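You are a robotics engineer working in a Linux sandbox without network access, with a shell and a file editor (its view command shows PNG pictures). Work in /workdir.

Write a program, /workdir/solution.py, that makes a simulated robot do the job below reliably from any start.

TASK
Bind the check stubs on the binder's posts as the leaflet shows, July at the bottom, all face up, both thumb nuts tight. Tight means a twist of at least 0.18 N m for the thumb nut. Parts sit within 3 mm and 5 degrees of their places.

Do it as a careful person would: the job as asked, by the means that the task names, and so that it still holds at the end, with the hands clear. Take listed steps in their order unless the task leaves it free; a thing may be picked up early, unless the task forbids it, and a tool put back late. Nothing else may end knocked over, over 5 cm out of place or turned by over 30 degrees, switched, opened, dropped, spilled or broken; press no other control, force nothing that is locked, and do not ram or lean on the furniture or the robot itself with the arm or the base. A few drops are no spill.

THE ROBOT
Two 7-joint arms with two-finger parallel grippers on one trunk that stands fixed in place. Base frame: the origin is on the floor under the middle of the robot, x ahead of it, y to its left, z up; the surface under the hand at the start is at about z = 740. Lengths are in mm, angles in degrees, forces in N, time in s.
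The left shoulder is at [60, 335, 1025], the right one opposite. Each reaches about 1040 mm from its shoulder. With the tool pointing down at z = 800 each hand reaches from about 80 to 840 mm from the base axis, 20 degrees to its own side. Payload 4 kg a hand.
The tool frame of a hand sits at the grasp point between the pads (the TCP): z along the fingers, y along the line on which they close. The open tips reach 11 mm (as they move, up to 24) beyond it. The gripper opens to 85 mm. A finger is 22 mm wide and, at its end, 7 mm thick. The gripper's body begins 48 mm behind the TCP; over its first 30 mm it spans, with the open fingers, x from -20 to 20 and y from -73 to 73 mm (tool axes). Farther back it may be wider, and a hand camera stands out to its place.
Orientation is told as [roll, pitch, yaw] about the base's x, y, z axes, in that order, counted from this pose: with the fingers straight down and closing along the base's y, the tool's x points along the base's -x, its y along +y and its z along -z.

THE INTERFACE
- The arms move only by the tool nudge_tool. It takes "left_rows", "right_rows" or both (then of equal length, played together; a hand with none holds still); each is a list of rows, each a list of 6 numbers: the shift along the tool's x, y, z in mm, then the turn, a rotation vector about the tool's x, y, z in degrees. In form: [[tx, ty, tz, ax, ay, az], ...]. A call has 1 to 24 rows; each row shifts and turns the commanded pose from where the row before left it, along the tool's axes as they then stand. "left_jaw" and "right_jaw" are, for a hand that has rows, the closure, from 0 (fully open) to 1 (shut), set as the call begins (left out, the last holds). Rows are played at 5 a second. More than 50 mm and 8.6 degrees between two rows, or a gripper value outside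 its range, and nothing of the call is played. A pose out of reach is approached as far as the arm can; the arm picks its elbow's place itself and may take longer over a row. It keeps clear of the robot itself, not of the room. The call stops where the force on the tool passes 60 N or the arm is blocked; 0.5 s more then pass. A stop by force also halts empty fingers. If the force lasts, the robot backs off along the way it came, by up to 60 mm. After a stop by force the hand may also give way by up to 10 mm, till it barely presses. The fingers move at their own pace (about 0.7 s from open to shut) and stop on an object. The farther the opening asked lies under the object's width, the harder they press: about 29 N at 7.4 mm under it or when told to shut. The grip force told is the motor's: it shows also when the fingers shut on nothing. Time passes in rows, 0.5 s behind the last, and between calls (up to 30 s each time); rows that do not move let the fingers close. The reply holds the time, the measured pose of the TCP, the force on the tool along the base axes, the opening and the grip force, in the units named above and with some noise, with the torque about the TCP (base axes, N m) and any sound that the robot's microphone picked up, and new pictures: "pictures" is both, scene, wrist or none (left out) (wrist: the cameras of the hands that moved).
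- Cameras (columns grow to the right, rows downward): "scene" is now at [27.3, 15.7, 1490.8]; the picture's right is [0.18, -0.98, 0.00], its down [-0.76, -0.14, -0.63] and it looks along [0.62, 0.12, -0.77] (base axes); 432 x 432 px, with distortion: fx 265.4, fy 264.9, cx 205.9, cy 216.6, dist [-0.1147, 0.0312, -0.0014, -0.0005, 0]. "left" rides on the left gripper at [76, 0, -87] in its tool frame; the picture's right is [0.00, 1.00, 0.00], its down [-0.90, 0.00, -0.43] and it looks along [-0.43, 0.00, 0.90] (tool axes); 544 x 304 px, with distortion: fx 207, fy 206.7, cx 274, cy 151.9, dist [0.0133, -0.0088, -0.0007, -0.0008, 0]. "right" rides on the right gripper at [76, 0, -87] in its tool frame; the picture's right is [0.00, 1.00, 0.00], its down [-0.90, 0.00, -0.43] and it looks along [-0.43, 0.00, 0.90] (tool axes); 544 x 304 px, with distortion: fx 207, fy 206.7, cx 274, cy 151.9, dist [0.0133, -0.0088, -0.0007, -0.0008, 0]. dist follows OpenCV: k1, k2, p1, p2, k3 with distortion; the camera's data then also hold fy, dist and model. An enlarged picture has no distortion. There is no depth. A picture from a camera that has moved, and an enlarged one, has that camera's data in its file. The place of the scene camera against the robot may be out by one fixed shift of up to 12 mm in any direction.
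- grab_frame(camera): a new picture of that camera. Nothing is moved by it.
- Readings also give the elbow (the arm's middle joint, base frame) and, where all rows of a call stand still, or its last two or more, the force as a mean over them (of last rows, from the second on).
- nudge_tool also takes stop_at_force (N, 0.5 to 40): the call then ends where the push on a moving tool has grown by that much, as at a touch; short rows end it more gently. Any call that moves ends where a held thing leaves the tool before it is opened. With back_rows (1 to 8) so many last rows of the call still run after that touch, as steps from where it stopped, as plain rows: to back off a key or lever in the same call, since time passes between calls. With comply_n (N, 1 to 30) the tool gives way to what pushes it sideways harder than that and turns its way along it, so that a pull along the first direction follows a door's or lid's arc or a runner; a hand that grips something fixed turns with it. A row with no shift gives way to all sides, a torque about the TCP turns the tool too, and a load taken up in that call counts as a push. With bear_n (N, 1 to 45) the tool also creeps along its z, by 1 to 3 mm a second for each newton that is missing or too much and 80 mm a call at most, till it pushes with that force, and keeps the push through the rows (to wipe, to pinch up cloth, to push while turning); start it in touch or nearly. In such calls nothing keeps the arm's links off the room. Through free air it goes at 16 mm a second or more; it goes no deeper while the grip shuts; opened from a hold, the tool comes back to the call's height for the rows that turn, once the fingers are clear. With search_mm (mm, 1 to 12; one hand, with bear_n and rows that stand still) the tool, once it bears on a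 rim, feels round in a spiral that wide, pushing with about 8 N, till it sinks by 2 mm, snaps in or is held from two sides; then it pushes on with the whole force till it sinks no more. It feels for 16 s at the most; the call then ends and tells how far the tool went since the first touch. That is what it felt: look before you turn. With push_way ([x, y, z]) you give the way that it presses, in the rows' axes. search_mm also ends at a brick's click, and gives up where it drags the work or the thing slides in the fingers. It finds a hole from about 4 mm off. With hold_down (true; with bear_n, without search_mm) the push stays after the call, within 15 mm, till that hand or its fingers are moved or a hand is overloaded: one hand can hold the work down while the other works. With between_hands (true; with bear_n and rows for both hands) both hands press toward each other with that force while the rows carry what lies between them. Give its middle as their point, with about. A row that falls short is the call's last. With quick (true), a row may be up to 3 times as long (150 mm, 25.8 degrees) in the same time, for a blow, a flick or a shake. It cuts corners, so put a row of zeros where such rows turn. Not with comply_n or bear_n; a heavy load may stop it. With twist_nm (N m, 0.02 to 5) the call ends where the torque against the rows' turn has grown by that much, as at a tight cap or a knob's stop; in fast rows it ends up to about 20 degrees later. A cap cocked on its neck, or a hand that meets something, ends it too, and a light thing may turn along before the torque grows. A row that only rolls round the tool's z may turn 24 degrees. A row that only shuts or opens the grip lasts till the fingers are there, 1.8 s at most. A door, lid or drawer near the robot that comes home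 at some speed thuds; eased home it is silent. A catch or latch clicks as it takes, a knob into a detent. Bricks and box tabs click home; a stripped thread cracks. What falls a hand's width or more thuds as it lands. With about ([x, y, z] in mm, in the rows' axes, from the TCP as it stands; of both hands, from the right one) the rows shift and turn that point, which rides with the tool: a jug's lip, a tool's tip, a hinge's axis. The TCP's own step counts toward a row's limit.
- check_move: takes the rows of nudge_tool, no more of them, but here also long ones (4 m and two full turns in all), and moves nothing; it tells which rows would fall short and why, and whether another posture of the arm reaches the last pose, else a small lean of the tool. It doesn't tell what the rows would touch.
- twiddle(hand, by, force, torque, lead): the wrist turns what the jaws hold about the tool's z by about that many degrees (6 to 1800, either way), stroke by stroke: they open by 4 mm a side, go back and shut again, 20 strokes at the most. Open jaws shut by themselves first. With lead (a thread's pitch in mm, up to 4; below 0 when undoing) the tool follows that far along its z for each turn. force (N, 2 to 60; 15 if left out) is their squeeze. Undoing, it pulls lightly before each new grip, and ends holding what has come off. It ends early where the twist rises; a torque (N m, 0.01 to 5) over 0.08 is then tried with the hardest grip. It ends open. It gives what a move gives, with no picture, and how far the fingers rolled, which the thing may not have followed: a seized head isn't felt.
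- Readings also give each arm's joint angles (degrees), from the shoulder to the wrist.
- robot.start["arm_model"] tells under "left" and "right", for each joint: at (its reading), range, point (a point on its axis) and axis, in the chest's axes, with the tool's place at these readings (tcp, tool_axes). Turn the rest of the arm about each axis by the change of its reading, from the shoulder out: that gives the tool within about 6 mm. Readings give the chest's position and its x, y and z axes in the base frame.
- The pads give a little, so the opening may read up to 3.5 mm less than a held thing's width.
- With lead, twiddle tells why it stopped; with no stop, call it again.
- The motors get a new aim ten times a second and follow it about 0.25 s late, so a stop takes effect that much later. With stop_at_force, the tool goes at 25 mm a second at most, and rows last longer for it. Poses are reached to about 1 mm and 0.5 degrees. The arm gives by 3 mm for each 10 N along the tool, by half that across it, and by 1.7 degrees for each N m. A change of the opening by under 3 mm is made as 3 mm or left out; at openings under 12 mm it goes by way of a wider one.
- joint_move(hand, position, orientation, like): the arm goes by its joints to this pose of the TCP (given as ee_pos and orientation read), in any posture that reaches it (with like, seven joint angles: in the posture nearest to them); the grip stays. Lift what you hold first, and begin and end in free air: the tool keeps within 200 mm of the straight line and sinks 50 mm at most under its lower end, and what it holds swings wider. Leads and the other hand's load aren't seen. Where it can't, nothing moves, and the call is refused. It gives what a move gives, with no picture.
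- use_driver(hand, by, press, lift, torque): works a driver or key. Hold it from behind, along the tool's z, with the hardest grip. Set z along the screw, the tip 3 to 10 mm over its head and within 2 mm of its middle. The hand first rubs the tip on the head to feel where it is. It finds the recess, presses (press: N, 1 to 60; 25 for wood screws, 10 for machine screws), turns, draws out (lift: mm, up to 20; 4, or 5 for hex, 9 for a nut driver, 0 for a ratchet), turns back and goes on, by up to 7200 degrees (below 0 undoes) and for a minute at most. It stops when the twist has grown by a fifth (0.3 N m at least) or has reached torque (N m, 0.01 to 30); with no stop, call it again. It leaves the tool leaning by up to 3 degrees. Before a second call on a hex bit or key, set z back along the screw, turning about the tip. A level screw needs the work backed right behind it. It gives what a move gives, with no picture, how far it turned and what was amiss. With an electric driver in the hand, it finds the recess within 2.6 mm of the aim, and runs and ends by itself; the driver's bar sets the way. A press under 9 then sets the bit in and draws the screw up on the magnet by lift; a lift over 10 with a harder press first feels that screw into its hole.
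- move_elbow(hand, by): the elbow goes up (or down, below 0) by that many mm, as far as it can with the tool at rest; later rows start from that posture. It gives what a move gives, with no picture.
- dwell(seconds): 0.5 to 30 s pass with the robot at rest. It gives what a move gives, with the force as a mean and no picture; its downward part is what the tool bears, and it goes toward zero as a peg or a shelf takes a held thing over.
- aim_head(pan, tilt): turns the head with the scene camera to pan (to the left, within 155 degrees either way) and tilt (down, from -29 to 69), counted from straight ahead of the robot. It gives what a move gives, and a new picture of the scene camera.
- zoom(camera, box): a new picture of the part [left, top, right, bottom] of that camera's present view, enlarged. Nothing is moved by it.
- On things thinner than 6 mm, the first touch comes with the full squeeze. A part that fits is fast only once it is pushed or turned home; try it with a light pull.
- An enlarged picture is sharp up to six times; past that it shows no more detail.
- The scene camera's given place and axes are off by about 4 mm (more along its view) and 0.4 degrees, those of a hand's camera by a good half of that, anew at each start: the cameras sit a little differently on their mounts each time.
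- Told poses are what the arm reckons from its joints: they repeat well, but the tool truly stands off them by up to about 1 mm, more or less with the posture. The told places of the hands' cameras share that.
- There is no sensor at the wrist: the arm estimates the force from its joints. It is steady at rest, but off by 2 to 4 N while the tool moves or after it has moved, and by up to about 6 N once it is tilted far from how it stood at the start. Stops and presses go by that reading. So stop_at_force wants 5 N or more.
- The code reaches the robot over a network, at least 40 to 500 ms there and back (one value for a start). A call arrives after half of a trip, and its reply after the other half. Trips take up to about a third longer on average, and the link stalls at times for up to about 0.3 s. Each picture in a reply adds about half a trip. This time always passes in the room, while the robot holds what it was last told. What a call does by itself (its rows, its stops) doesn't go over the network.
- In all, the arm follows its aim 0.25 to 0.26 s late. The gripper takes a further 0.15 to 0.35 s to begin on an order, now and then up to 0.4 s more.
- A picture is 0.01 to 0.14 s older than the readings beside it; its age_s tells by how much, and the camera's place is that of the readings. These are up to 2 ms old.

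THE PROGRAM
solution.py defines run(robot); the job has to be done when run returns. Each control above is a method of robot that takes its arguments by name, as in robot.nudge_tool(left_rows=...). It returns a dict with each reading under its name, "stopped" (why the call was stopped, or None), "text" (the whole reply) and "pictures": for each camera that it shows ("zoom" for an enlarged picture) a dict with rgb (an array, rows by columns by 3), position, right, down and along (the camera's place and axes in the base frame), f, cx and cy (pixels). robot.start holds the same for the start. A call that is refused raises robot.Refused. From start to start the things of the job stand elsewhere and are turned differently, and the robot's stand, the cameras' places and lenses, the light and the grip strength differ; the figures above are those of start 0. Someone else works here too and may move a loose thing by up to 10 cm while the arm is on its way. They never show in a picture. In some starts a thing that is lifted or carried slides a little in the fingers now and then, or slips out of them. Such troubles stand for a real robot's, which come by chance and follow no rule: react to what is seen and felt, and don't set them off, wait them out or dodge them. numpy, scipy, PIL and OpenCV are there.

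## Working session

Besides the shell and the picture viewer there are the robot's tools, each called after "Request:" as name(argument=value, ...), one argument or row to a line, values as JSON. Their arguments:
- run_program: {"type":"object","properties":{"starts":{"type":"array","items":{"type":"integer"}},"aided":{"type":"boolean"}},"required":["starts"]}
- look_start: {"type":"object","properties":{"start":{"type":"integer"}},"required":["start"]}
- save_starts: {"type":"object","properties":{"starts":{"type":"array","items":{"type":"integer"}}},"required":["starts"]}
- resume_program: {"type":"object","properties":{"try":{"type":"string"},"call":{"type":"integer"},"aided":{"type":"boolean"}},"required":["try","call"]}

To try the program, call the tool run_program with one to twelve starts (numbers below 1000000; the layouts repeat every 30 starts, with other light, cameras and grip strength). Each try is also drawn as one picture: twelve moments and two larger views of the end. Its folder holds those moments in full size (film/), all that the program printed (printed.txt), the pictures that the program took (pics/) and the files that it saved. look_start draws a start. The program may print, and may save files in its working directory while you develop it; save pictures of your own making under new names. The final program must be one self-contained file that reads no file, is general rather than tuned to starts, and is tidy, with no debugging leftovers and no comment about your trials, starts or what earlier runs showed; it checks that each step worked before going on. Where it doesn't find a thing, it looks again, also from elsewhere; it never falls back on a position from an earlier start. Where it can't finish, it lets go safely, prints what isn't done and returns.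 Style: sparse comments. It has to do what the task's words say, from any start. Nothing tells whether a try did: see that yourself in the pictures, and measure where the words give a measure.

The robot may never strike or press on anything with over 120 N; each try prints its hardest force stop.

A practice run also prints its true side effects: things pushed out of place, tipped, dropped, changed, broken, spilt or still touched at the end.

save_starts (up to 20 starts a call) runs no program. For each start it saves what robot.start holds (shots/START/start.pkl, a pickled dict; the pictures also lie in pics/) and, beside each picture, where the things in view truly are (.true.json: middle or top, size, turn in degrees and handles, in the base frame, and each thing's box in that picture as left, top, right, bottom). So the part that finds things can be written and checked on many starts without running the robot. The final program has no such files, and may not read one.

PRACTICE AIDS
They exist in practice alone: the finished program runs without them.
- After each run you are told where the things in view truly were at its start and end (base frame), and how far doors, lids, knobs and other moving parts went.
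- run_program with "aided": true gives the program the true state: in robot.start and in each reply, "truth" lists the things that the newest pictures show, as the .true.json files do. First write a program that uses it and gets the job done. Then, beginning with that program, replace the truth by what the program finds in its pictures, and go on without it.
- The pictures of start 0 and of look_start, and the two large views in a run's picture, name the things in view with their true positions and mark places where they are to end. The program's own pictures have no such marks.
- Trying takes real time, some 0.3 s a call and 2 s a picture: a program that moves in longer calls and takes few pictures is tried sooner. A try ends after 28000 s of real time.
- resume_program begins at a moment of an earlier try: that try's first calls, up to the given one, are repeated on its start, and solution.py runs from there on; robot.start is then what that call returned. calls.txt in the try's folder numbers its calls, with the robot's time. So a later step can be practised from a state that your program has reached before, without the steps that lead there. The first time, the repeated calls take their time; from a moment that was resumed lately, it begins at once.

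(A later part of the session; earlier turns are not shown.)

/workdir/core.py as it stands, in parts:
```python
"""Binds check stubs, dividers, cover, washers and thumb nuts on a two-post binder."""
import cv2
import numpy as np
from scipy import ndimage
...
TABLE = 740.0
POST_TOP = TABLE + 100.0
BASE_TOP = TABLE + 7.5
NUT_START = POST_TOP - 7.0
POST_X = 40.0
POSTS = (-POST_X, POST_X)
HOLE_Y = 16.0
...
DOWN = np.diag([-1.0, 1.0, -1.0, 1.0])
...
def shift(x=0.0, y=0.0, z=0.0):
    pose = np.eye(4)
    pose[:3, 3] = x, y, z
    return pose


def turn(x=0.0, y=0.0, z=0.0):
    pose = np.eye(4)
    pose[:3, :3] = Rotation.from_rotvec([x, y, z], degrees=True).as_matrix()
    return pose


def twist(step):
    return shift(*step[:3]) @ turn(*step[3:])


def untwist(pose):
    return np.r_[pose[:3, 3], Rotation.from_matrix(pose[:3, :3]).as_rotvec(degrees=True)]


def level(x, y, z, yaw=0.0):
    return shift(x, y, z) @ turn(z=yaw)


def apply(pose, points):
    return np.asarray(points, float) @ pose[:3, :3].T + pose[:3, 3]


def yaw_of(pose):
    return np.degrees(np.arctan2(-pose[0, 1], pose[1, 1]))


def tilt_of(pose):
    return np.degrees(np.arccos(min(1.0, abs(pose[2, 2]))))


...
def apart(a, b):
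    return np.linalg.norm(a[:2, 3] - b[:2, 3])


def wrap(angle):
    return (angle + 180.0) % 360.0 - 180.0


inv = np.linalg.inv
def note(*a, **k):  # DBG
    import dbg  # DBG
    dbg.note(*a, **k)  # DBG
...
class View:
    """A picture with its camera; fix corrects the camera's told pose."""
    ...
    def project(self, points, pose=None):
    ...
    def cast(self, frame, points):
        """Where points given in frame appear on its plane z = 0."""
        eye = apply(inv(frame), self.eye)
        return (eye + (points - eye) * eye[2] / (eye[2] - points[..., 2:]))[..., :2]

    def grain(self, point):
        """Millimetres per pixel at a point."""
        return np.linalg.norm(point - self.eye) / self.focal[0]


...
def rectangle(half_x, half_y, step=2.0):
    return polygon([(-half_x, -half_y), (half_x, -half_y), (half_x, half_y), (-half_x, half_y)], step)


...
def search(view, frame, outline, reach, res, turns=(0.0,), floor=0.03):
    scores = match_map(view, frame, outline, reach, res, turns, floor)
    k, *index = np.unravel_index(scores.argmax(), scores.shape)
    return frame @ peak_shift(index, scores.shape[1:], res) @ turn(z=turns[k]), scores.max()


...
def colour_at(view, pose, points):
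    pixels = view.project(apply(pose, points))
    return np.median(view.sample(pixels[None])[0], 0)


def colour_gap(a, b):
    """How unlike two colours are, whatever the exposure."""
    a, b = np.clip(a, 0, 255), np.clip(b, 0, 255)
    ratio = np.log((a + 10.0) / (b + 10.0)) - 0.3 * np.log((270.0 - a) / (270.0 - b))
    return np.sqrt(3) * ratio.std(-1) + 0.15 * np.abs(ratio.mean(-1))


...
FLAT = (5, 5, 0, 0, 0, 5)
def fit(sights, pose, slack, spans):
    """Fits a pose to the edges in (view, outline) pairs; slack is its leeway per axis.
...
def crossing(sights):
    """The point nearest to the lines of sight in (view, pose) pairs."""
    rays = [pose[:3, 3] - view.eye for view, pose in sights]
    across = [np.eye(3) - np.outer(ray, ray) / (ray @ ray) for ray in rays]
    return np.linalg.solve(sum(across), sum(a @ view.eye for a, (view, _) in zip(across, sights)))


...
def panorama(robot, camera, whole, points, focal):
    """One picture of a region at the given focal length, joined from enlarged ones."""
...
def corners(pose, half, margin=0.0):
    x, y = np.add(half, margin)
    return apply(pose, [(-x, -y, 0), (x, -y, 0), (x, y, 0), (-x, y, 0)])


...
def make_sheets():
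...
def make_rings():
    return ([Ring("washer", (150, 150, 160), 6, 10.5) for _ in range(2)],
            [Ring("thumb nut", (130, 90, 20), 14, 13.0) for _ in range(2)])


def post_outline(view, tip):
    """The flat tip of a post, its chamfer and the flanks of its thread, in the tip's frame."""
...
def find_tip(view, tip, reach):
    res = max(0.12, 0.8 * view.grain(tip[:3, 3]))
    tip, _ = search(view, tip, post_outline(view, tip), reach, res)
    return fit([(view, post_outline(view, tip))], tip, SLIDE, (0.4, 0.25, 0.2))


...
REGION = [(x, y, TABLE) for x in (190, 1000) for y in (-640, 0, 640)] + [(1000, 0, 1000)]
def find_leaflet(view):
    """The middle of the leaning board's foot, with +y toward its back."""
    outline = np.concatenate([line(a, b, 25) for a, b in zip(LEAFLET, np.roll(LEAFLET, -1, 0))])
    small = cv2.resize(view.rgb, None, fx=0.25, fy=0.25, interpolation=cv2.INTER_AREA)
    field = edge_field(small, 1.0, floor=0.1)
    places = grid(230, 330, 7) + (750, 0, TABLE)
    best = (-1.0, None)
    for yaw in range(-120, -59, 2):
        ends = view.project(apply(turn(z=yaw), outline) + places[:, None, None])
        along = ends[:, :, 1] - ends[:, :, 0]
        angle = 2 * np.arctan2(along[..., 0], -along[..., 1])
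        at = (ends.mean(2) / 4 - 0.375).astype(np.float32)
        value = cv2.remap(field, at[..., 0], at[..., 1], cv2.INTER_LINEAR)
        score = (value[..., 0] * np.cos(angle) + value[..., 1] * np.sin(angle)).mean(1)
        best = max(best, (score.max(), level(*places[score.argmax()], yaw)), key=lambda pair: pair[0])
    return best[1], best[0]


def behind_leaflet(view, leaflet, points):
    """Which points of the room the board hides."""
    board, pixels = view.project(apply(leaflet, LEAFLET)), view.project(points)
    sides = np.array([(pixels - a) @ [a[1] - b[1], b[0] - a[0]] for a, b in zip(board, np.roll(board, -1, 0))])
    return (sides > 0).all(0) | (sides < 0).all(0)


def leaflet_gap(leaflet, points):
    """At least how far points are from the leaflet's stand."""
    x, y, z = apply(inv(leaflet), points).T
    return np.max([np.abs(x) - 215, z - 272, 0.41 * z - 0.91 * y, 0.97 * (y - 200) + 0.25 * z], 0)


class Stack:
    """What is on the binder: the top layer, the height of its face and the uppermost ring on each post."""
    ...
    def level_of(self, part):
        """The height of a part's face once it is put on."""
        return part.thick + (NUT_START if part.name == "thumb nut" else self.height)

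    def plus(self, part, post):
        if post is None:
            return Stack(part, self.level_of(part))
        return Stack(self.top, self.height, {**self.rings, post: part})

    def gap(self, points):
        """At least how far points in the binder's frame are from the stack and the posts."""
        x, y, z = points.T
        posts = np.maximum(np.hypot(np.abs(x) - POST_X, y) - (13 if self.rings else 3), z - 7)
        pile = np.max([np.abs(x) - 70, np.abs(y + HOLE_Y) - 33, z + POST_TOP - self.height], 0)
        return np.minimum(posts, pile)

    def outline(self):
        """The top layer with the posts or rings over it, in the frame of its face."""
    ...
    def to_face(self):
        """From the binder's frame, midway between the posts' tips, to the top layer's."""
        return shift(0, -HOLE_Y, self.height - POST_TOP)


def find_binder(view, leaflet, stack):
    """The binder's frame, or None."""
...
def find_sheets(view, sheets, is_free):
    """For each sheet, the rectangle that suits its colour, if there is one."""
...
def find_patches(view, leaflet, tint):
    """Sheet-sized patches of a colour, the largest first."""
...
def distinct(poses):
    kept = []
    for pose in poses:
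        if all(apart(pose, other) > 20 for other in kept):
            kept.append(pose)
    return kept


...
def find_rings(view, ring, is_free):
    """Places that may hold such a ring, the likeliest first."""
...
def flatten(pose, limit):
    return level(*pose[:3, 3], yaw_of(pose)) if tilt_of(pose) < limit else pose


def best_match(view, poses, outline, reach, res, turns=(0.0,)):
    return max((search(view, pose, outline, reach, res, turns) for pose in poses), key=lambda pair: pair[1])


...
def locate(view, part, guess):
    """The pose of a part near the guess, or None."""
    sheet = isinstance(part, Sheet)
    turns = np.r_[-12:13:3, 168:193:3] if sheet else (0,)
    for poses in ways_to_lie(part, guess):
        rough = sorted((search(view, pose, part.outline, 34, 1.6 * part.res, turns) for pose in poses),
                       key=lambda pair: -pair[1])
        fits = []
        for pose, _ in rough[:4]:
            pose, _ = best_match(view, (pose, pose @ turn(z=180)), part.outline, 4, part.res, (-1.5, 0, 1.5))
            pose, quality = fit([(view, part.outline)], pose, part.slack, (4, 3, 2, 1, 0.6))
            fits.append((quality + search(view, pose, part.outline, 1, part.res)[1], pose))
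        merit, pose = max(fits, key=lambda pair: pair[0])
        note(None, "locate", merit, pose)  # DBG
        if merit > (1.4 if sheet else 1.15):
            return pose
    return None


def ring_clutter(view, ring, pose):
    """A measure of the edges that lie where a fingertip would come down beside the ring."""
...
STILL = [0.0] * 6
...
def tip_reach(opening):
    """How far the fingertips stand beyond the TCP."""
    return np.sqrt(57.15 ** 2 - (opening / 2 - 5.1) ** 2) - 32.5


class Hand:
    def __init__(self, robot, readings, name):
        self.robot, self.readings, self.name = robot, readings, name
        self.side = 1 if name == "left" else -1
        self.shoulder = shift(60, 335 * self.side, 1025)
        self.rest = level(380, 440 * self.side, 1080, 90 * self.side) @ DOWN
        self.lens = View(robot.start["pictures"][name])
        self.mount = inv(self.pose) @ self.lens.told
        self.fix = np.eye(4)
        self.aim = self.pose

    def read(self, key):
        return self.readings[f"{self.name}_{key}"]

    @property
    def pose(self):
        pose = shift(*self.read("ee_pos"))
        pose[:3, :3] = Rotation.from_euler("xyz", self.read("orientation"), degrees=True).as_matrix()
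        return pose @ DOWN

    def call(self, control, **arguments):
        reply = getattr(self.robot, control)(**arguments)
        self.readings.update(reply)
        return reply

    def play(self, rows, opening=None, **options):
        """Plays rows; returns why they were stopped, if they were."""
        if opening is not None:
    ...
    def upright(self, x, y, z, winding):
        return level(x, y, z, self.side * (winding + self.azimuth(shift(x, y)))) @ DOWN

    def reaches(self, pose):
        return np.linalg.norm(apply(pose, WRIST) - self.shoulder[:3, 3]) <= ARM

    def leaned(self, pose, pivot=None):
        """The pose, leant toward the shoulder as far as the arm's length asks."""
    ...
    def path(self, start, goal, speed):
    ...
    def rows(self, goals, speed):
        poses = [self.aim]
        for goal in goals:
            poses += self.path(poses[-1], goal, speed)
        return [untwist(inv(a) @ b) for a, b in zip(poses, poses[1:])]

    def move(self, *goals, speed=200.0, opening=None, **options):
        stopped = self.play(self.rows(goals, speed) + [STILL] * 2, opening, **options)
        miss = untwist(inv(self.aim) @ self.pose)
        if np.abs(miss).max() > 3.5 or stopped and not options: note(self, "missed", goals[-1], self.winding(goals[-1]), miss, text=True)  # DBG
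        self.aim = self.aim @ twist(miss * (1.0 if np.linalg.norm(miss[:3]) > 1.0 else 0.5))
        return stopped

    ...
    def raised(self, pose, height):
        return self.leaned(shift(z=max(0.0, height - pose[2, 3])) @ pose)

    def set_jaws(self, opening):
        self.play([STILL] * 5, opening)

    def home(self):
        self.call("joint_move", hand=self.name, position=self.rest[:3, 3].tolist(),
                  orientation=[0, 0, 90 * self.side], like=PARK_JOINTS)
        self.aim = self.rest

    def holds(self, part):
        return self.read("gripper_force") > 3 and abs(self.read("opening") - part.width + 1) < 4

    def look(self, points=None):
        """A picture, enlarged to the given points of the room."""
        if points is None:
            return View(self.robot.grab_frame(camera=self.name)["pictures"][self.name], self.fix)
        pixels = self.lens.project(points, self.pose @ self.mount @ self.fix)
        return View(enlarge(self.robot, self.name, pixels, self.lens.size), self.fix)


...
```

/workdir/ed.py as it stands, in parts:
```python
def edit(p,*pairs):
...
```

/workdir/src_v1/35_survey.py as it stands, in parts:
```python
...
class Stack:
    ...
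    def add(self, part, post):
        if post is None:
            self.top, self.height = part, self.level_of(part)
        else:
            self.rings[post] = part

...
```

```bash
cd /workdir && python3 - <<'E'
from ed import edit
edit('35_survey.py',
('''            pose, _ = best_match(view, (pose, pose @ turn(z=180)), part.outline, 4, part.res, (-1.5, 0, 1.5))
            pose, quality = fit([(view, part.outline)], pose, part.slack, (4, 3, 2, 1, 0.6))
            fits.append((quality + search(view, pose, part.outline, 1, part.res)[1], pose))
''','''            start, _ = best_match(view, (pose, pose @ turn(z=180)), part.outline, 4, part.res, (-1.5, 0, 1.5))
            pose, quality = fit([(view, part.outline)], start, part.slack, (4, 3, 2, 1, 0.6)[0 if sheet else 2:])
            merit = quality + search(view, pose, part.outline, 1, part.res)[1]
            fits.append((merit * (abs(pose[2, 3] - start[2, 3]) < 15), pose))
'''))
edit('40_hand.py',
('''        self.aim = self.pose

    def read''','''        self.aim = self.pose
        self.hold = np.eye(4)

    def read'''),
('''    def call(self''','''    @property
    def load(self):
        """The pose of the part in the jaws."""
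        return self.pose @ self.hold

    def call(self'''),
('''class Hand:
''','''def hull(opening):
    """Points on the outside of the gripper, its camera and the wrist."""
    jaw = opening / 2
    slices = [(0, 11, jaw + 7, 22), (0, 11, jaw + 11, 0), (0, 16, jaw + 30, -25), (0, 20, min(jaw + 42, 73), -50),
              (0, 20, min(jaw + 50, 73), -75), (0, 40, 55, -100), (78, 22, 24, -80), (78, 28, 24, -110),
              (25, 70, 45, -135), (0, 60, 60, -170), (0, 65, 65, -230)]
    return np.concatenate([rectangle(half_x, half_y, 10)[:, 0] + (x, 0, z) for x, half_x, half_y, z in slices])


class Hand:
'''))
E
cat > src/50_job.py <<'E'
# ---------------------------------------------------------------- the job

CRUISE = POST_TOP + 50
LOW = TABLE + 65
BERTH = 170.0
NUT_DOWN = POST_TOP + 1


class Trouble(Exception):
    """A step did not work."""


class Missing(Trouble):
    """A thing is not to be seen from anywhere."""


class Job:
    def __init__(self, robot):
        self.robot = robot
        readings = dict(robot.start)
        self.hands = [Hand(robot, readings, name) for name in ("left", "right")]
        self.sheets = make_sheets()
        self.washers, self.nuts = make_rings()
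        self.done, self.tight = [], set()
        self.spots, self.bad_grips = {}, []
        self.stack = Stack()
        self.binder = self.leaflet = None
        self.scene_shift = np.eye(4)

    # Moving about

    def detour(self, pose):
        """A point in front of the leaflet, for a pose beside it."""
        back = apply(inv(self.leaflet), pose[:3, 3])[1] + 60
        return [shift(*self.leaflet[:3, 1] * -back) @ pose] if back > 20 and pose[2, 3] < 1050 else []

    def travel(self, hand, goal, opening=None, height=CRUISE):
        for other in self.hands:
            if other is not hand and apart(other.aim, other.rest) > 5 and goal is not hand.rest:
                self.travel(other, other.rest)
        rise, over = hand.raised(hand.aim, height), hand.raised(goal, height)
        way = self.detour(rise) + self.detour(over) if apart(rise, over) > 60 else []
        stopped = hand.move(rise, *way, over, hand.leaned(goal), opening=opening)
        if stopped:
            raise Trouble(stopped)

    def carry(self, hand, goal):
        """Brings a part to the goal, low over the table except near the binder."""
        line_ = np.linspace(hand.aim[:2, 3], goal[:2, 3])
        near = np.flatnonzero(np.linalg.norm(line_ - self.face()[:2, 3], axis=1) < BERTH)
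        if len(near) and near[0] > 0:
            self.travel(hand, shift(*line_[near[0] - 1] - goal[:2, 3], LOW - goal[2, 3]) @ goal, height=LOW)
        self.travel(hand, goal, height=CRUISE if len(near) else LOW)

    def park(self):
        for hand in self.hands:
            if apart(hand.aim, hand.rest) > 5:
                self.travel(hand, hand.rest)

    def nearest(self, pose):
        return min(self.hands, key=lambda hand: apart(hand.shoulder, pose))

    def overhead(self, hand, pose, height):
        """A tool pose over a sheet's pose, the way round that suits the wrist."""
        tools = [level(*pose[:2, 3], height, yaw_of(pose) + flip) @ DOWN for flip in (0, 180)]
        return min(tools, key=lambda tool: abs(hand.winding(tool) - 175))

    # Looking over the table

    def head_view(self):
        self.park()
        whole = View(self.robot.aim_head(pan=0, tilt=52)["pictures"]["scene"])
        view = self.shifted(View(panorama(self.robot, "scene", whole, REGION, 900)))
        self.leaflet = find_leaflet(view)
        return view

    def shifted(self, view):
        return View(view.picture, inv(view.told) @ self.scene_shift @ view.told)

    def overviews(self):
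        """Views of the whole table, each with whether it is the head's."""
        yield self.head_view(), True
        for hand in self.hands:
            for yaw in (90, -90):
                self.travel(hand, level(540, 250 * hand.side, 1050, yaw * hand.side) @ DOWN)
                yield View(panorama(self.robot, hand.name, hand.look(), REGION, 380), hand.fix), False
                self.park()

    def survey(self, view, from_head):
        """Notes where the loose parts seem to be."""
        face = self.face()

        def is_free(pose):
            x, y = view.cast(face, apply(inv(face), pose[:3, 3]))
            return not behind_leaflet(view, self.leaflet, pose[:3, 3]) and (abs(x) > 55 or abs(y) > 25)

        sheets = [sheet for sheet in self.sheets if sheet not in self.done]
        for sheet, match in zip(sheets, find_sheets(view, sheets, is_free) if sheets else []):
            spots = [] if match is None else [match]
            if from_head and sheet.tint is not None:
                spots = [self.onto_binder(view, patch) for patch in find_patches(view, self.leaflet, sheet.tint)] + spots
            elif from_head and spots:
                sheet.tint, sheet.home = colour_at(view, match, sheet.face), shift(z=BAR_TOP + sheet.thick - match[2, 3]) @ match
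            self.spots[sheet] = distinct(spots)
        for rings in (self.washers, self.nuts):
            self.spots.update(dict.fromkeys(rings, find_rings(view, rings[0], is_free)))
        note(self, "survey", [len(v) for v in self.spots.values()], view=view)  # DBG

    def onto_binder(self, view, pose):
        """The pose, moved along its line of sight to the posts' tips if that line passes over them."""
        x, y = view.cast(self.binder, apply(inv(self.binder), pose[:3, 3]))
        return level(*apply(self.binder, (x, y, 0)), yaw_of(pose)) if abs(x) < 40 and abs(y + HOLE_Y) < 30 else pose

    def guesses(self, part):
        """Places to look for a part: from the last survey, then from new ones."""
        views = self.overviews()
        while True:
            while self.spots.get(part):
                yield self.spots[part].pop(0)
            view = next(views, None)
            if view is None:
                return
            self.survey(*view)

    # Measuring the binder

    def face(self):
        return self.binder @ self.stack.to_face()

    def confirm_binder(self, sight, *stacks):
        """Looks for the binder with sight(): where it last was, else wherever it seems to be now."""
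        last = self.binder
        if last is not None and sight():
            return
        for view, _ in self.overviews():
            for stack in (self.stack, *stacks):
                self.binder = find_binder(view, self.leaflet, stack)
                if self.binder is not None and sight():
                    return
                self.binder = last
        raise Missing("the binder is not to be seen")

    def sight_binder(self, hand):
        """Finds the binder by its top layer; the hand is empty."""
        face = self.face()
        self.travel(hand, self.overhead(hand, face, max(CRUISE, self.stack.height + 95)))
        view = hand.look(corners(face, self.stack.top.half, 35))
        turns = np.arange(-20, 21, 2)
        pose, score = search(view, face, self.stack.outline(), 32, 1.0, np.r_[turns, turns + 180])
        pose, quality = fit([(view, self.stack.top.outline)], pose, FLAT, (2, 1, 0.6))
        note(self, "sight", pose, score, quality, view=view, show=[(pose, self.stack.top.outline)])  # DBG
        if quality > 0.5:
            self.binder = pose @ inv(self.stack.to_face())
        return quality > 0.5

    def sight_posts(self, hand, posts=POSTS, leeway=1.5):
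        """Measures the tips of the posts; returns the sightings, or None."""
        sights = []
        for x in posts:
            tip = self.binder @ shift(x)
            view = hand.look(np.r_[corners(tip, (10, 10)), corners(tip @ shift(z=-12), (10, 10))])
            tip, quality = find_tip(view, tip, 7)
            note(self, "tip", tip, quality, view=view, show=[(tip, post_outline(view, tip))], quiet=quality > 0.6)  # DBG
            if quality < 0.45:
                return None
            sights.append((view, x, tip[:3, 3]))
        if len(posts) == 1:
            self.binder = level(*sights[0][2], yaw_of(self.binder)) @ shift(-posts[0])
            return sights
        a, b = sights[0][2], sights[1][2]
        if abs(np.linalg.norm(b - a) - 2 * POST_X) > leeway:
            return None
        self.binder = level(*(a + b) / 2, np.degrees(np.arctan2(*(b - a)[1::-1])))
        return sights

    def calibrate(self, hand):
        """Finds how the hand's camera sits on its mount, from the posts seen from several sides."""
        self.confirm_binder(lambda: self.sight_binder(hand))
        sights = []
        for winding, lift in ((70, 35), (160, 70), (250, 35), (160, 35)):
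            if hand.move(hand.leaned(hand.upright(*self.binder[:2, 3], POST_TOP + lift, winding) @ shift(-25))):
                return False
            sights += self.sight_posts(hand, leeway=6.0) or []

        def errors(guess):
            binder = level(*guess[6:8], POST_TOP, guess[8])
            misses = [(view.project(apply(binder, (x, 0, 0)), view.told @ twist(guess[:6])) - view.project(tip))
                      * view.grain(tip) / 0.1 for view, x, tip in sights]
            return np.concatenate(misses + [guess[:3] / 2, guess[3:6] / 0.25])

        best = least_squares(errors, [0] * 6 + [*self.binder[:2, 3], yaw_of(self.binder)], loss="soft_l1")
        note(self, "calib", best.x, len(sights), np.abs(best.fun).max() / 10)  # DBG
        if len(sights) < 8 or np.abs(best.fun).max() > 7:
            return False
        hand.fix = twist(best.x[:6])
        self.binder = level(*best.x[6:8], POST_TOP, best.x[8])
        return True

    # Taking a part

    def sheet_grips(self, hand, sheet, pose):
        """Grips across a sheet; thin ones are taken with level jaws that reach down to the lower edge."""
        if sheet.thick < 5:
            roll = np.degrees(np.arctan2(pose[2, 1], pose[2, 2]))
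            pose = pose @ turn(x=-roll) @ shift(z=-sheet.half[1] * abs(np.sin(np.radians(roll))))
        for flip in (0, 180):
            for aside in (0, -15, 15, -30, 30, -45, 45):
                grip = level(aside, 0, -sheet.depth, flip) @ DOWN @ shift(z=-tip_reach(sheet.width))
                tool = hand.leaned(pose @ grip)
                winding = max(abs(hand.winding(end) - 175) for end in (tool, self.binder @ grip))
                yield winding / 160 + max(0, winding - 165) + abs(aside) / 20, tool

    def ring_grips(self, hand, ring, pose):
        """Grips across a ring, leaning only about the line on which the jaws close."""
        for winding in range(15, 341, 15):
            for pitch in (0, 6, -6, 10, -10, 14, -14, 18, -18, 22, -22, 27, -27, 33, -33, 40, -40):
                for aside in (0, -4, 4):
                    middle = aside + np.clip(pitch / 2.5, -5, 5)
                    depth = ring.depth - 11 * abs(np.sin(np.radians(pitch)))
                    tool = (hand.upright(*pose[:3, 3], winding) @ shift(middle, 0, depth) @ turn(y=pitch)
                            @ shift(z=-tip_reach(ring.width)))
                    if abs(middle) < 7 and hand.reaches(shift(z=8) @ tool):
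                        yield abs(winding - 170) / 3000 + abs(aside) / 100 + abs(pitch) / 80, tool

    def grips(self, hand, part, pose, clutter=lambda tool: 0.0):
        """Tool poses that take the part, the best first."""
        body = hull(part.gape)

        def cost(pair):
            own, tool = pair
            points = apply(tool, body)
            leaflet, binder = leaflet_gap(self.leaflet, points).min(), self.stack.gap(apply(inv(self.binder), points)).min()
            failed = sum(apart(tool, bad) < 10 and abs(wrap(2 * (yaw_of(tool) - yaw_of(bad)))) < 50 for bad in self.bad_grips)
            return own + clutter(tool) + max(0, 16 - leaflet) / 25 + max(0, 3 - binder) / 4 + failed

        grips = (self.sheet_grips if isinstance(part, Sheet) else self.ring_grips)(hand, part, pose)
        return [tool for _, tool in sorted(grips, key=cost)]

    def is_wanted(self, view, part, pose):
        """Whether the thing at pose is this part, and loose."""
        if isinstance(part, Ring):
            return all(apart(pose, self.binder @ shift(post)) > 6 for post in self.stack.rings)
        colour = colour_at(view, pose, part.face)
        gaps = {other: colour_gap(colour, other.colour) for other in self.sheets if other not in self.done}
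        note(self, "colour", colour, gaps[part], min(gaps.values()))  # DBG
        return gaps[part] < min(0.5, min(gaps.values()) + 0.12)

    def inspect(self, hand, part, guess):
        """Measures a part from two heights; returns its pose and a grip for it, or None."""
        sheet = isinstance(part, Sheet)
        tools = self.grips(hand, part, guess)
        if not tools:
            return None
        self.travel(hand, hand.raised(shift(z=110) @ tools[0] @ shift(0 if sheet else -35), CRUISE - 10), part.gape)
        far = hand.look(corners(guess, part.half, 35))
        pose = locate(far, part, guess)
        note(self, "far " + part.name, pose, view=far, show=[(guess if pose is None else pose, part.outline)])  # DBG
        if pose is None or not self.is_wanted(far, part, pose):
            return None
        pose = flatten(pose, 3 if sheet else 90)
        clutter = (lambda tool: 0.0) if sheet else ring_clutter(far, part, pose)
        tools = self.grips(hand, part, pose, clutter)
        if not tools:
            return None
        self.travel(hand, shift(z=40) @ tools[0], height=hand.aim[2, 3])
        near = hand.look(corners(pose, part.half, 12))
        again, score = search(near, pose, part.outline, 9, part.res / 2, (-2, 0, 2) if sheet else (0,))
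        if not sheet:
            again[:3, 3] = crossing([(far, pose), (near, again)])
        pose, quality = fit([(far, part.outline), (near, part.outline)], again, part.slack, (1.5, 1, 0.6, 0.4))
        note(self, "near", pose, score, quality, view=near, show=[(pose, part.outline)], truth=part)  # DBG
        if quality < 0.5 or score < 0.5 or not TABLE - 4 < pose[2, 3] - part.thick < POST_TOP + 15:
            return None
        pose = flatten(pose, 3 if sheet else 90)
        return pose, min(self.grips(hand, part, pose, clutter)[:8], key=lambda tool: abs(wrap(yaw_of(tool) - yaw_of(hand.aim))) // 20)

    def grasp(self, hand, part, tool):
        """Feels down beside the part and shuts the jaws on it; returns how far the floor kept them short."""
        longer = tip_reach(part.width) - tip_reach(part.gape)
        if hand.move(hand.leaned(shift(z=part.depth + 8) @ tool), speed=60, stop_at_force=12):
            raise Trouble(f"the way to the {part.name} is blocked")
        hand.move(shift(z=-longer - 1.5) @ tool, speed=12, stop_at_force=6)
        short = hand.pose[2, 3] + longer - tool[2, 3]
        note(self, "down", short, hand.read("force"), hand.readings["stopped"])  # DBG
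        if short > max(4.0, part.depth - 2.5):
            raise Trouble(f"the way to the {part.name} is blocked")
        hand.move(shift(z=max(0.0, short + (0.3 if part.thick > 3 else -0.7))) @ tool, speed=25)
        hand.set_jaws(part.squeeze)
        note(self, "shut", hand.read("opening"), hand.read("gripper_force"), hand.read("force"))  # DBG
        if not hand.holds(part):
            raise Trouble(f"no grip on the {part.name}")
        return short

    def fetch(self, part):
        """Finds a part and lifts it; returns the hand and whether its grip is fit for threading."""
        for guess in self.guesses(part):
            hand = self.nearest(guess)
            found = self.inspect(hand, part, guess)
            if found is None:
                continue
            pose, tool = found
            if part.home is None:
                part.home = pose
            self.spots[part].insert(0, pose)
            self.bad_grips.append(tool)
            short = self.grasp(hand, part, tool)
            hand.hold = inv(hand.pose) @ pose
            if hand.move(hand.leaned(shift(z=20) @ hand.aim), speed=60) or not hand.holds(part):
                raise Trouble(f"the {part.name} slipped out")
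            self.spots[part].pop(0)
            self.bad_grips.pop()
            askew = part.thick < 5 and (tilt_of(pose) > 4 or short > 1.5)
            return hand, not askew and abs(inv(hand.hold)[0, 3]) < 22
        raise Missing(f"the {part.name} is not to be seen")

    def set_down(self, hand, part):
        """Lays the held part on a free resting place."""
        sheet = isinstance(part, Sheet)
        homes = [part.home] + [other.home @ shift(z=part.thick - other.thick) for other in self.done
                               if isinstance(other, type(part)) and other.home is not None]
        places = [home @ turn(z=spin) for home in homes for spin in range(0, 360, 180 if sheet else 15)]
        tools = [place @ inv(hand.hold) for place in places]
        best = int(np.argmin([apart(tool, hand.aim) + abs(hand.winding(tool) - hand.winding(hand.aim)) / 4
                              + 1000 * (not hand.reaches(tool) or abs(hand.winding(tool) - 175) > 165) for tool in tools]))
        self.carry(hand, shift(z=25) @ tools[best])
        hand.move(hand.leaned(shift(z=1) @ tools[best]), speed=20, stop_at_force=8)
        hand.set_jaws(part.gape)
        self.spots[part].insert(0, places[best])
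        note(self, "set down", places[best], hand.read("force"))  # DBG

    def let_go(self, part):
        """Frees the jaws and lifts them clear."""
        for hand in self.hands:
            if hand.holds(part) and hand.load[2, 3] > TABLE + 30:
                with suppress(Trouble):
                    self.set_down(hand, part)
            if apart(hand.aim, hand.rest) > 5:
                hand.set_jaws(part.gape)
                hand.move(hand.raised(hand.aim, CRUISE))

    # Putting a part on the posts

    def sight_held(self, hand, part, reach):
        """Measures how the part sits in the jaws; returns how far its holes have moved in them."""
        if not hand.holds(part):
            raise Trouble(f"the {part.name} slipped out")
        sheet = isinstance(part, Sheet)
        last = hand.load
        view = hand.look(corners(last, part.half, reach + 2))
        fits = []
        for sinks, pitches in (((0,), (0,)), ((-4, -2, 0, 2), (-12, -8, -5, -2.5, 0, 2.5, 5, 8, 12) if sheet else (0,))):
            poses = [last @ shift(z=sink) @ turn(y=pitch) for sink in sinks for pitch in pitches]
            pose, _ = best_match(view, poses, part.flanks, (reach, 3) if sheet else reach, part.res / 2)
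            fits.append(fit([(view, part.flanks)], pose, (3, 3, 3, 0, 3, 2) if sheet else (3, 3, 3, 2, 2, 0),
                            (3, 1.5, 0.8, 0.5, 0.3, 0.3)))
            if fits[0][1] > 0.8:
                break
        pose, quality = max(fits, key=lambda pair: pair[1])
        note(self, "held", untwist(inv(last) @ pose), [q for _, q in fits], view=view, show=[(pose, part.flanks)])  # DBG
        if quality < 0.55:
            raise Trouble(f"the {part.name} sits badly in the jaws")
        hand.hold = inv(hand.pose) @ flatten(pose, 2.0 if sheet else 4.0)
        return np.abs(apply(hand.load, part.holes[:, 0]) - apply(last, part.holes[:, 0])).max()

    def seat(self, hand, part, post):
        """The part's pose on the binder, with its underside level with the posts' tips."""
        if isinstance(part, Sheet):
            return shift(0, -HOLE_Y, part.thick)

        def cost(seat):
            tool = self.binder @ seat @ inv(hand.hold)
            winding = hand.winding(tool)
            return (tilt_of(inv(tool) @ hand.leaned(tool)) + abs(winding - hand.winding(hand.aim)) / 100
                    + max(0, abs(winding - 175) - 155))

        return min((level(post, 0, part.thick, spin) for spin in range(0, 360, 10)), key=cost)

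    def deliver(self, hand, part, post):
        """Threads the held part on its post or posts, lowers it and lets go."""
        sheet = isinstance(part, Sheet)
        seat = self.seat(hand, part, post)

        def tool(lift):
            place = shift(z=lift) @ self.binder @ seat
            return hand.leaned(place @ inv(hand.hold), place @ shift(z=-part.thick))

        def sight_posts():
            self.carry(hand, shift(*self.binder[:3, 1] * -45 * sheet) @ tool(32) @ shift(-35))
            return self.sight_posts(hand) if sheet else self.sight_posts(hand, (post,))

        for _ in range(3):
            self.confirm_binder(sight_posts)
            self.sight_held(hand, part, 9)
            hand.move(tool(15), tool(5), speed=80)
            self.sight_held(hand, part, 4)
            holes = part.holes[:, 0]
            miss = np.abs(apply(hand.load, holes) - apply(self.binder @ seat, holes))[:, :2].max()
            note(self, "miss", miss)  # DBG
            if miss > 1.0:
                hand.move(tool(3), speed=25)
            hand.move(tool(-5), speed=10, stop_at_force=7)
            moved = self.sight_held(hand, part, 4)
            depth = POST_TOP + part.thick - hand.load[2, 3]
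            note(self, "enter", moved, depth, untwist(inv(self.binder @ seat) @ hand.load), hand.read("force"))  # DBG
            if moved < 2.0 and depth > 2.5:
                break
            hand.move(tool(12), speed=50)
        else:
            raise Trouble(f"the {part.name} does not go on")
        if part in self.nuts:
            hand.move(tool(-11), speed=6, stop_at_force=6)
        else:
            hand.move(tool(self.stack.height - POST_TOP + 1 + max(0, part.depth - part.thick)), speed=25, stop_at_force=8)
        note(self, "low", hand.load[2, 3] - self.stack.level_of(part), hand.read("force"), hand.read("opening"), hand.readings["stopped"])  # DBG
        hand.set_jaws(part.gape)

    def lies_right(self, hand, part, post):
        """Whether the part is seen where it belongs."""
        sheet = isinstance(part, Sheet)
        if sheet:
            place = self.face() @ shift(z=part.thick)
            self.travel(hand, self.overhead(hand, place, CRUISE) @ shift(-15), part.gape)
        else:
            place = self.binder @ shift(post, 0, self.stack.level_of(part) - POST_TOP)
            self.travel(hand, hand.upright(*place[:2, 3], CRUISE, hand.winding(hand.aim)), part.gape)
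        view = hand.look(corners(place, part.half, 12))
        slack = (2, 2, 2, 0, 0, 2) if sheet else (2, 2, 0, 0, 0, 0)
        pose, quality = fit([(view, part.border)], place, slack, (1.5, 1, 0.6, 0.5) if sheet else (3, 2, 1, 0.6))
        off = np.abs(untwist(inv(place) @ pose))
        colour = colour_at(view, pose, part.face)
        note(self, "seated", off, quality, colour, colour_gap(colour, part.colour), colour_gap(colour, self.stack.top.colour), view=view, show=[(pose, part.border)])  # DBG
        return (quality > 0.6 and (off < (2.5, 2.5, 3.5, 1, 1, 2.5)).all()
                and colour_gap(colour, part.colour) < colour_gap(colour, self.stack.top.colour) + 0.15)

    def is_seated(self, hand, part, post):
        """Checks the part's place, allowing for a binder that has moved."""
        def sight():
            if post is not None:
                return self.sight_binder(hand)
            self.travel(hand, self.overhead(hand, self.face(), CRUISE) @ shift(-15))
            return self.sight_posts(hand)

        if self.lies_right(hand, part, post):
            return True
        last = self.binder
        with suppress(Missing):
            self.confirm_binder(sight, self.stack.plus(part, post))
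        return np.abs(untwist(inv(last) @ self.binder)).max() > 0.7 and self.lies_right(hand, part, post)

    def press(self, hand, part, post):
        """Pushes a part that hangs on the posts down with the fingertips."""
        if isinstance(part, Sheet):
            opening, tool = 0.0, self.overhead(hand, self.binder @ shift(0, -5), POST_TOP)
        else:
            opening, tool = 10.0, hand.upright(*apply(self.binder, (post, 0, 0)), hand.winding(hand.aim))
        self.travel(hand, shift(z=45) @ tool, opening)
        depth = POST_TOP - self.stack.level_of(part) - tip_reach(opening) + 1
        hand.move(hand.leaned(shift(z=-depth) @ tool), speed=20, stop_at_force=10)
        note(self, "press", hand.pose[2, 3] - tip_reach(opening) - self.stack.level_of(part), hand.read("force"))  # DBG
        hand.move(hand.raised(hand.aim, CRUISE))

    def try_mounting(self, part, post):
        hand, firm = self.fetch(part)
        if not firm:
            self.set_down(hand, part)
            hand, _ = self.fetch(part)
        self.deliver(hand, part, post)
        if not self.is_seated(hand, part, post):
            self.press(hand, part, post)
            if not self.is_seated(hand, part, post):
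                raise Trouble(f"the {part.name} is not in place")

    def mount(self, part, post=None):
        self.bad_grips, searches = [], 0
        for _ in range(8):
            try:
                self.try_mounting(part, post)
                break
            except Trouble as trouble:
                print(f"Trying again: {trouble}")
                note(self, "TROUBLE", truth=part, scene=True)  # DBG
                searches += isinstance(trouble, Missing)
                self.let_go(part)
                with suppress(Trouble):
                    if self.is_seated(self.nearest(self.binder), part, post):
                        break
                if searches == 2:
                    raise
        else:
            raise Trouble(f"the {part.name} could not be put on")
        self.done.append(part)
        self.stack = self.stack.plus(part, post)

    # The thumb nuts

    def sight_nut(self, hand, post):
        """Finds the binder anew and returns how high the nut's face is."""
        nut = self.nuts[0]
        self.confirm_binder(lambda: self.sight_binder(hand))
        place = self.binder @ shift(post, 0, 4)
        sights = []
        for height, back in ((CRUISE, 35), (CRUISE - 10, 0)):
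            self.travel(hand, hand.upright(*place[:2, 3], height, 165) @ shift(-back), nut.gape)
            view = hand.look(corners(place, nut.half, 10))
            sights.append((view, search(view, place, nut.outline, 8, 0.3)[0]))
        pose = level(*crossing(sights), yaw_of(place))
        pose, quality = fit([(view, nut.outline) for view, _ in sights], pose, (5, 5, 5, 0, 0, 0), (1.5, 1, 0.6, 0.4))
        note(self, "nut", untwist(inv(place) @ pose), pose[2, 3], quality, view=view, show=[(pose, nut.outline)])  # DBG
        if quality < 0.5 or apart(pose, place) > 4:
            raise Trouble("the thumb nut is not on its post")
        self.binder = shift(*(pose[:2, 3] - place[:2, 3])) @ self.binder
        return pose[2, 3]

    def stroke(self, hand, post, by, face):
        """Turns a nut while pressing the binder on the table; returns the twist and how far the jaws sank."""
        nut = self.nuts[0]
        wound = winding = hand.winding(hand.aim)
        while not 20 <= winding - by * hand.side <= 330:
            winding += 45 * hand.side
        if winding != wound:
            hand.roll((wound - winding) * hand.side, 23.5)
        centre = apply(self.binder, (post, 0, 0))[:2]
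        tool = hand.upright(*centre, face + 14, winding)
        for _ in range(4):
            if hand.move(tool):
                raise Trouble("the hand cannot get at the thumb nut")
            if apart(hand.pose, tool) < 0.9 and abs(hand.pose[2, 3] - tool[2, 3]) < 1.5:
                break
        hand.play([STILL] * 4, 0.0)
        if not hand.holds(nut):
            raise Trouble("no grip on the thumb nut")
        push, before = float(np.clip(0.38 * hand.read("gripper_force"), 6, 13)), hand.pose[2, 3]
        stopped = hand.roll(by, 23.5 if by > 60 else 7, bear_n=push)
        held, sunk = hand.read("moment")[2], before - hand.pose[2, 3]
        a = (hand.read("force")[2], hand.read("opening"), hand.read("gripper_force"))  # DBG
        hand.play([STILL] * 2, nut.gape + 1)
        hand.aim = hand.upright(*centre, hand.pose[2, 3] - push / 2, winding - by * hand.side)
        note(self, "stroke", by, face, held - hand.read("moment")[2], sunk, a, stopped)  # DBG
        return held - hand.read("moment")[2], sunk

    def screw_down(self, hand, post):
        """Screws a nut on in ever shorter strokes; returns whether it has come to a firm stop."""
        left = 360 * max(0.0, self.sight_nut(hand, post) - NUT_DOWN)
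        self.travel(hand, hand.upright(*apply(self.binder, (post, 0, 40)), 175 + 135 * hand.side))
        torque, signs = 0.0, int(post in self.tight)
        for _ in range(30):
            if signs or left < 700 and torque > 0.2:
                by = 8
            elif left < 150 or torque > 0.09:
                by = 27
            else:
                by = 90 if left < 550 else 270
            torque, sunk = self.stroke(hand, post, by, NUT_DOWN + np.clip(left / 360, 0, 6))
            left -= by
            if left < 700:
                signs += int(torque >= 0.25) + int(sunk > 1.2 + by / 100)
            if signs >= 2 and torque >= 0.25 or signs >= 4 and torque >= 0.21:
                return True
        return False

    def tighten(self, post):
        hand = self.nearest(self.binder @ shift(post))
        for _ in range(4):
            try:
                if self.screw_down(hand, post) and self.sight_nut(hand, post) < NUT_DOWN + 1.8:
                    self.tight.add(post)
                    return
            except Trouble as trouble:
                print(f"Trying again: {trouble}")
                hand.set_jaws(self.nuts[0].gape)
            self.tight.discard(post)
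        raise Trouble("a thumb nut does not get tight")

    # The whole

    def prepare(self):
        for hand in self.hands:
            hand.home()
        view = self.head_view()
        self.binder = seen = find_binder(view, self.leaflet, self.stack)
        for hand in self.hands:
            if not any(self.calibrate(hand) for _ in range(3)):
                raise Trouble("the posts are not to be seen")
        if seen is not None and apart(seen, self.binder) < 28:
            self.scene_shift = shift(*(self.binder[:2, 3] - seen[:2, 3]))
            self.leaflet = self.scene_shift @ self.leaflet
        self.survey(self.shifted(view), True)
        note(self, "scene", self.scene_shift[:2, 3], truth=Base)  # DBG

    def run(self):
        self.prepare()
        for sheet in self.sheets:
            self.mount(sheet)
        self.survey(self.head_view(), True)
        for rings in (self.washers, self.nuts):
            for ring, post in zip(rings, POSTS):
                self.mount(ring, post)
        for post in POSTS + POSTS[:1]:
            self.tighten(post)
        self.park()

    def give_up(self, reason):
        print(f"Stopped: {reason}")
        for part in self.sheets + self.washers + self.nuts:
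            if part not in self.done:
                print(f"Not done: putting on the {part.name}")
        for _ in set(POSTS) - self.tight:
            print("Not done: tightening a thumb nut")
        with suppress(Trouble, self.robot.Refused):
            for part in self.sheets + self.washers + self.nuts:
                if any(hand.holds(part) for hand in self.hands) and part not in self.done:
                    self.let_go(part)
            if self.leaflet is not None:
                self.park()


def run(robot):
    job = Job(robot)
    try:
        job.run()
    except (Trouble, robot.Refused) as trouble:
        job.give_up(trouble)
E
python3 - <<'E'
from ed import edit
edit('10_geom.py',('import cv2\n','from contextlib import suppress\n\nimport cv2\n'),('NUT_START =','BAR_TOP = TABLE + 12.0\nNUT_START ='))
edit('35_survey.py',('    return best[1], best[0]\n','    return best[1]\n'))
E
cat > inject.py <<'E'
"""dev only: drop parts on purpose"""
import core, numpy as np, zlib
def arm(robot,p=0.5,only=None,late=0.3):
    rng=np.random.default_rng(zlib.crc32(repr(robot.start['left_ee_pos']).encode()+robot.start['pictures']['scene']['rgb'][:9].tobytes()))
    carry,play,mount=core.Job.carry,core.Hand.play,core.Job.mount
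    st={'part':None,'drop':None}
    def my_mount(self,part,post=None):
        st['part']=part
        st['drop']=None
        if rng.random()<p and (only is None or any(o in part.name for o in only)): st['drop']='late' if rng.random()<late else 'early'
        try: mount(self,part,post)
        except core.Trouble as t:
            print('GAVE UP',part.name,t); core.note(self,'GAVEUP',truth=part,scene=True)
    def my_carry(self,hand,goal):
        st['in']=True
        try: carry(self,hand,goal)
        finally: st['in']=False
    def my_play(self,rows,opening=None,**o):
        if st.get('in') and st['drop'] and len(rows)>3:
            end=self.aim
            for r in rows: end=end@core.twist(r)
            high=end[2,3]>850
            if high or st['drop']=='early':
                k=int(rng.integers(0,max(1,min(len(rows)-4,12) if not high else len(rows)-3))); st['drop']=None
                if k: play(self,rows[:k],opening,**o)
                play(self,rows[k:k+4],st['part'].width+7)
                play(self,[core.STILL]*3,st['part'].squeeze)
                print('DROP',st['part'].name,np.round(self.pose[:3,3]))
                return 'injected'
        return play(self,rows,opening,**o)
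    core.Job.carry,core.Hand.play,core.Job.mount=my_carry,my_play,my_mount
E
cat > solution.py <<'E'
import sys; sys.path.insert(0,'/workdir')
import core, inject
def run(robot):
    inject.arm(robot,0.5)
    core.Job.tighten=lambda *a: None
    core.run(robot)
E
python3 build.py && python3 -m pyflakes final.py; python3 -c "import core"
```

```text
python3.13: No module named pyflakes
```

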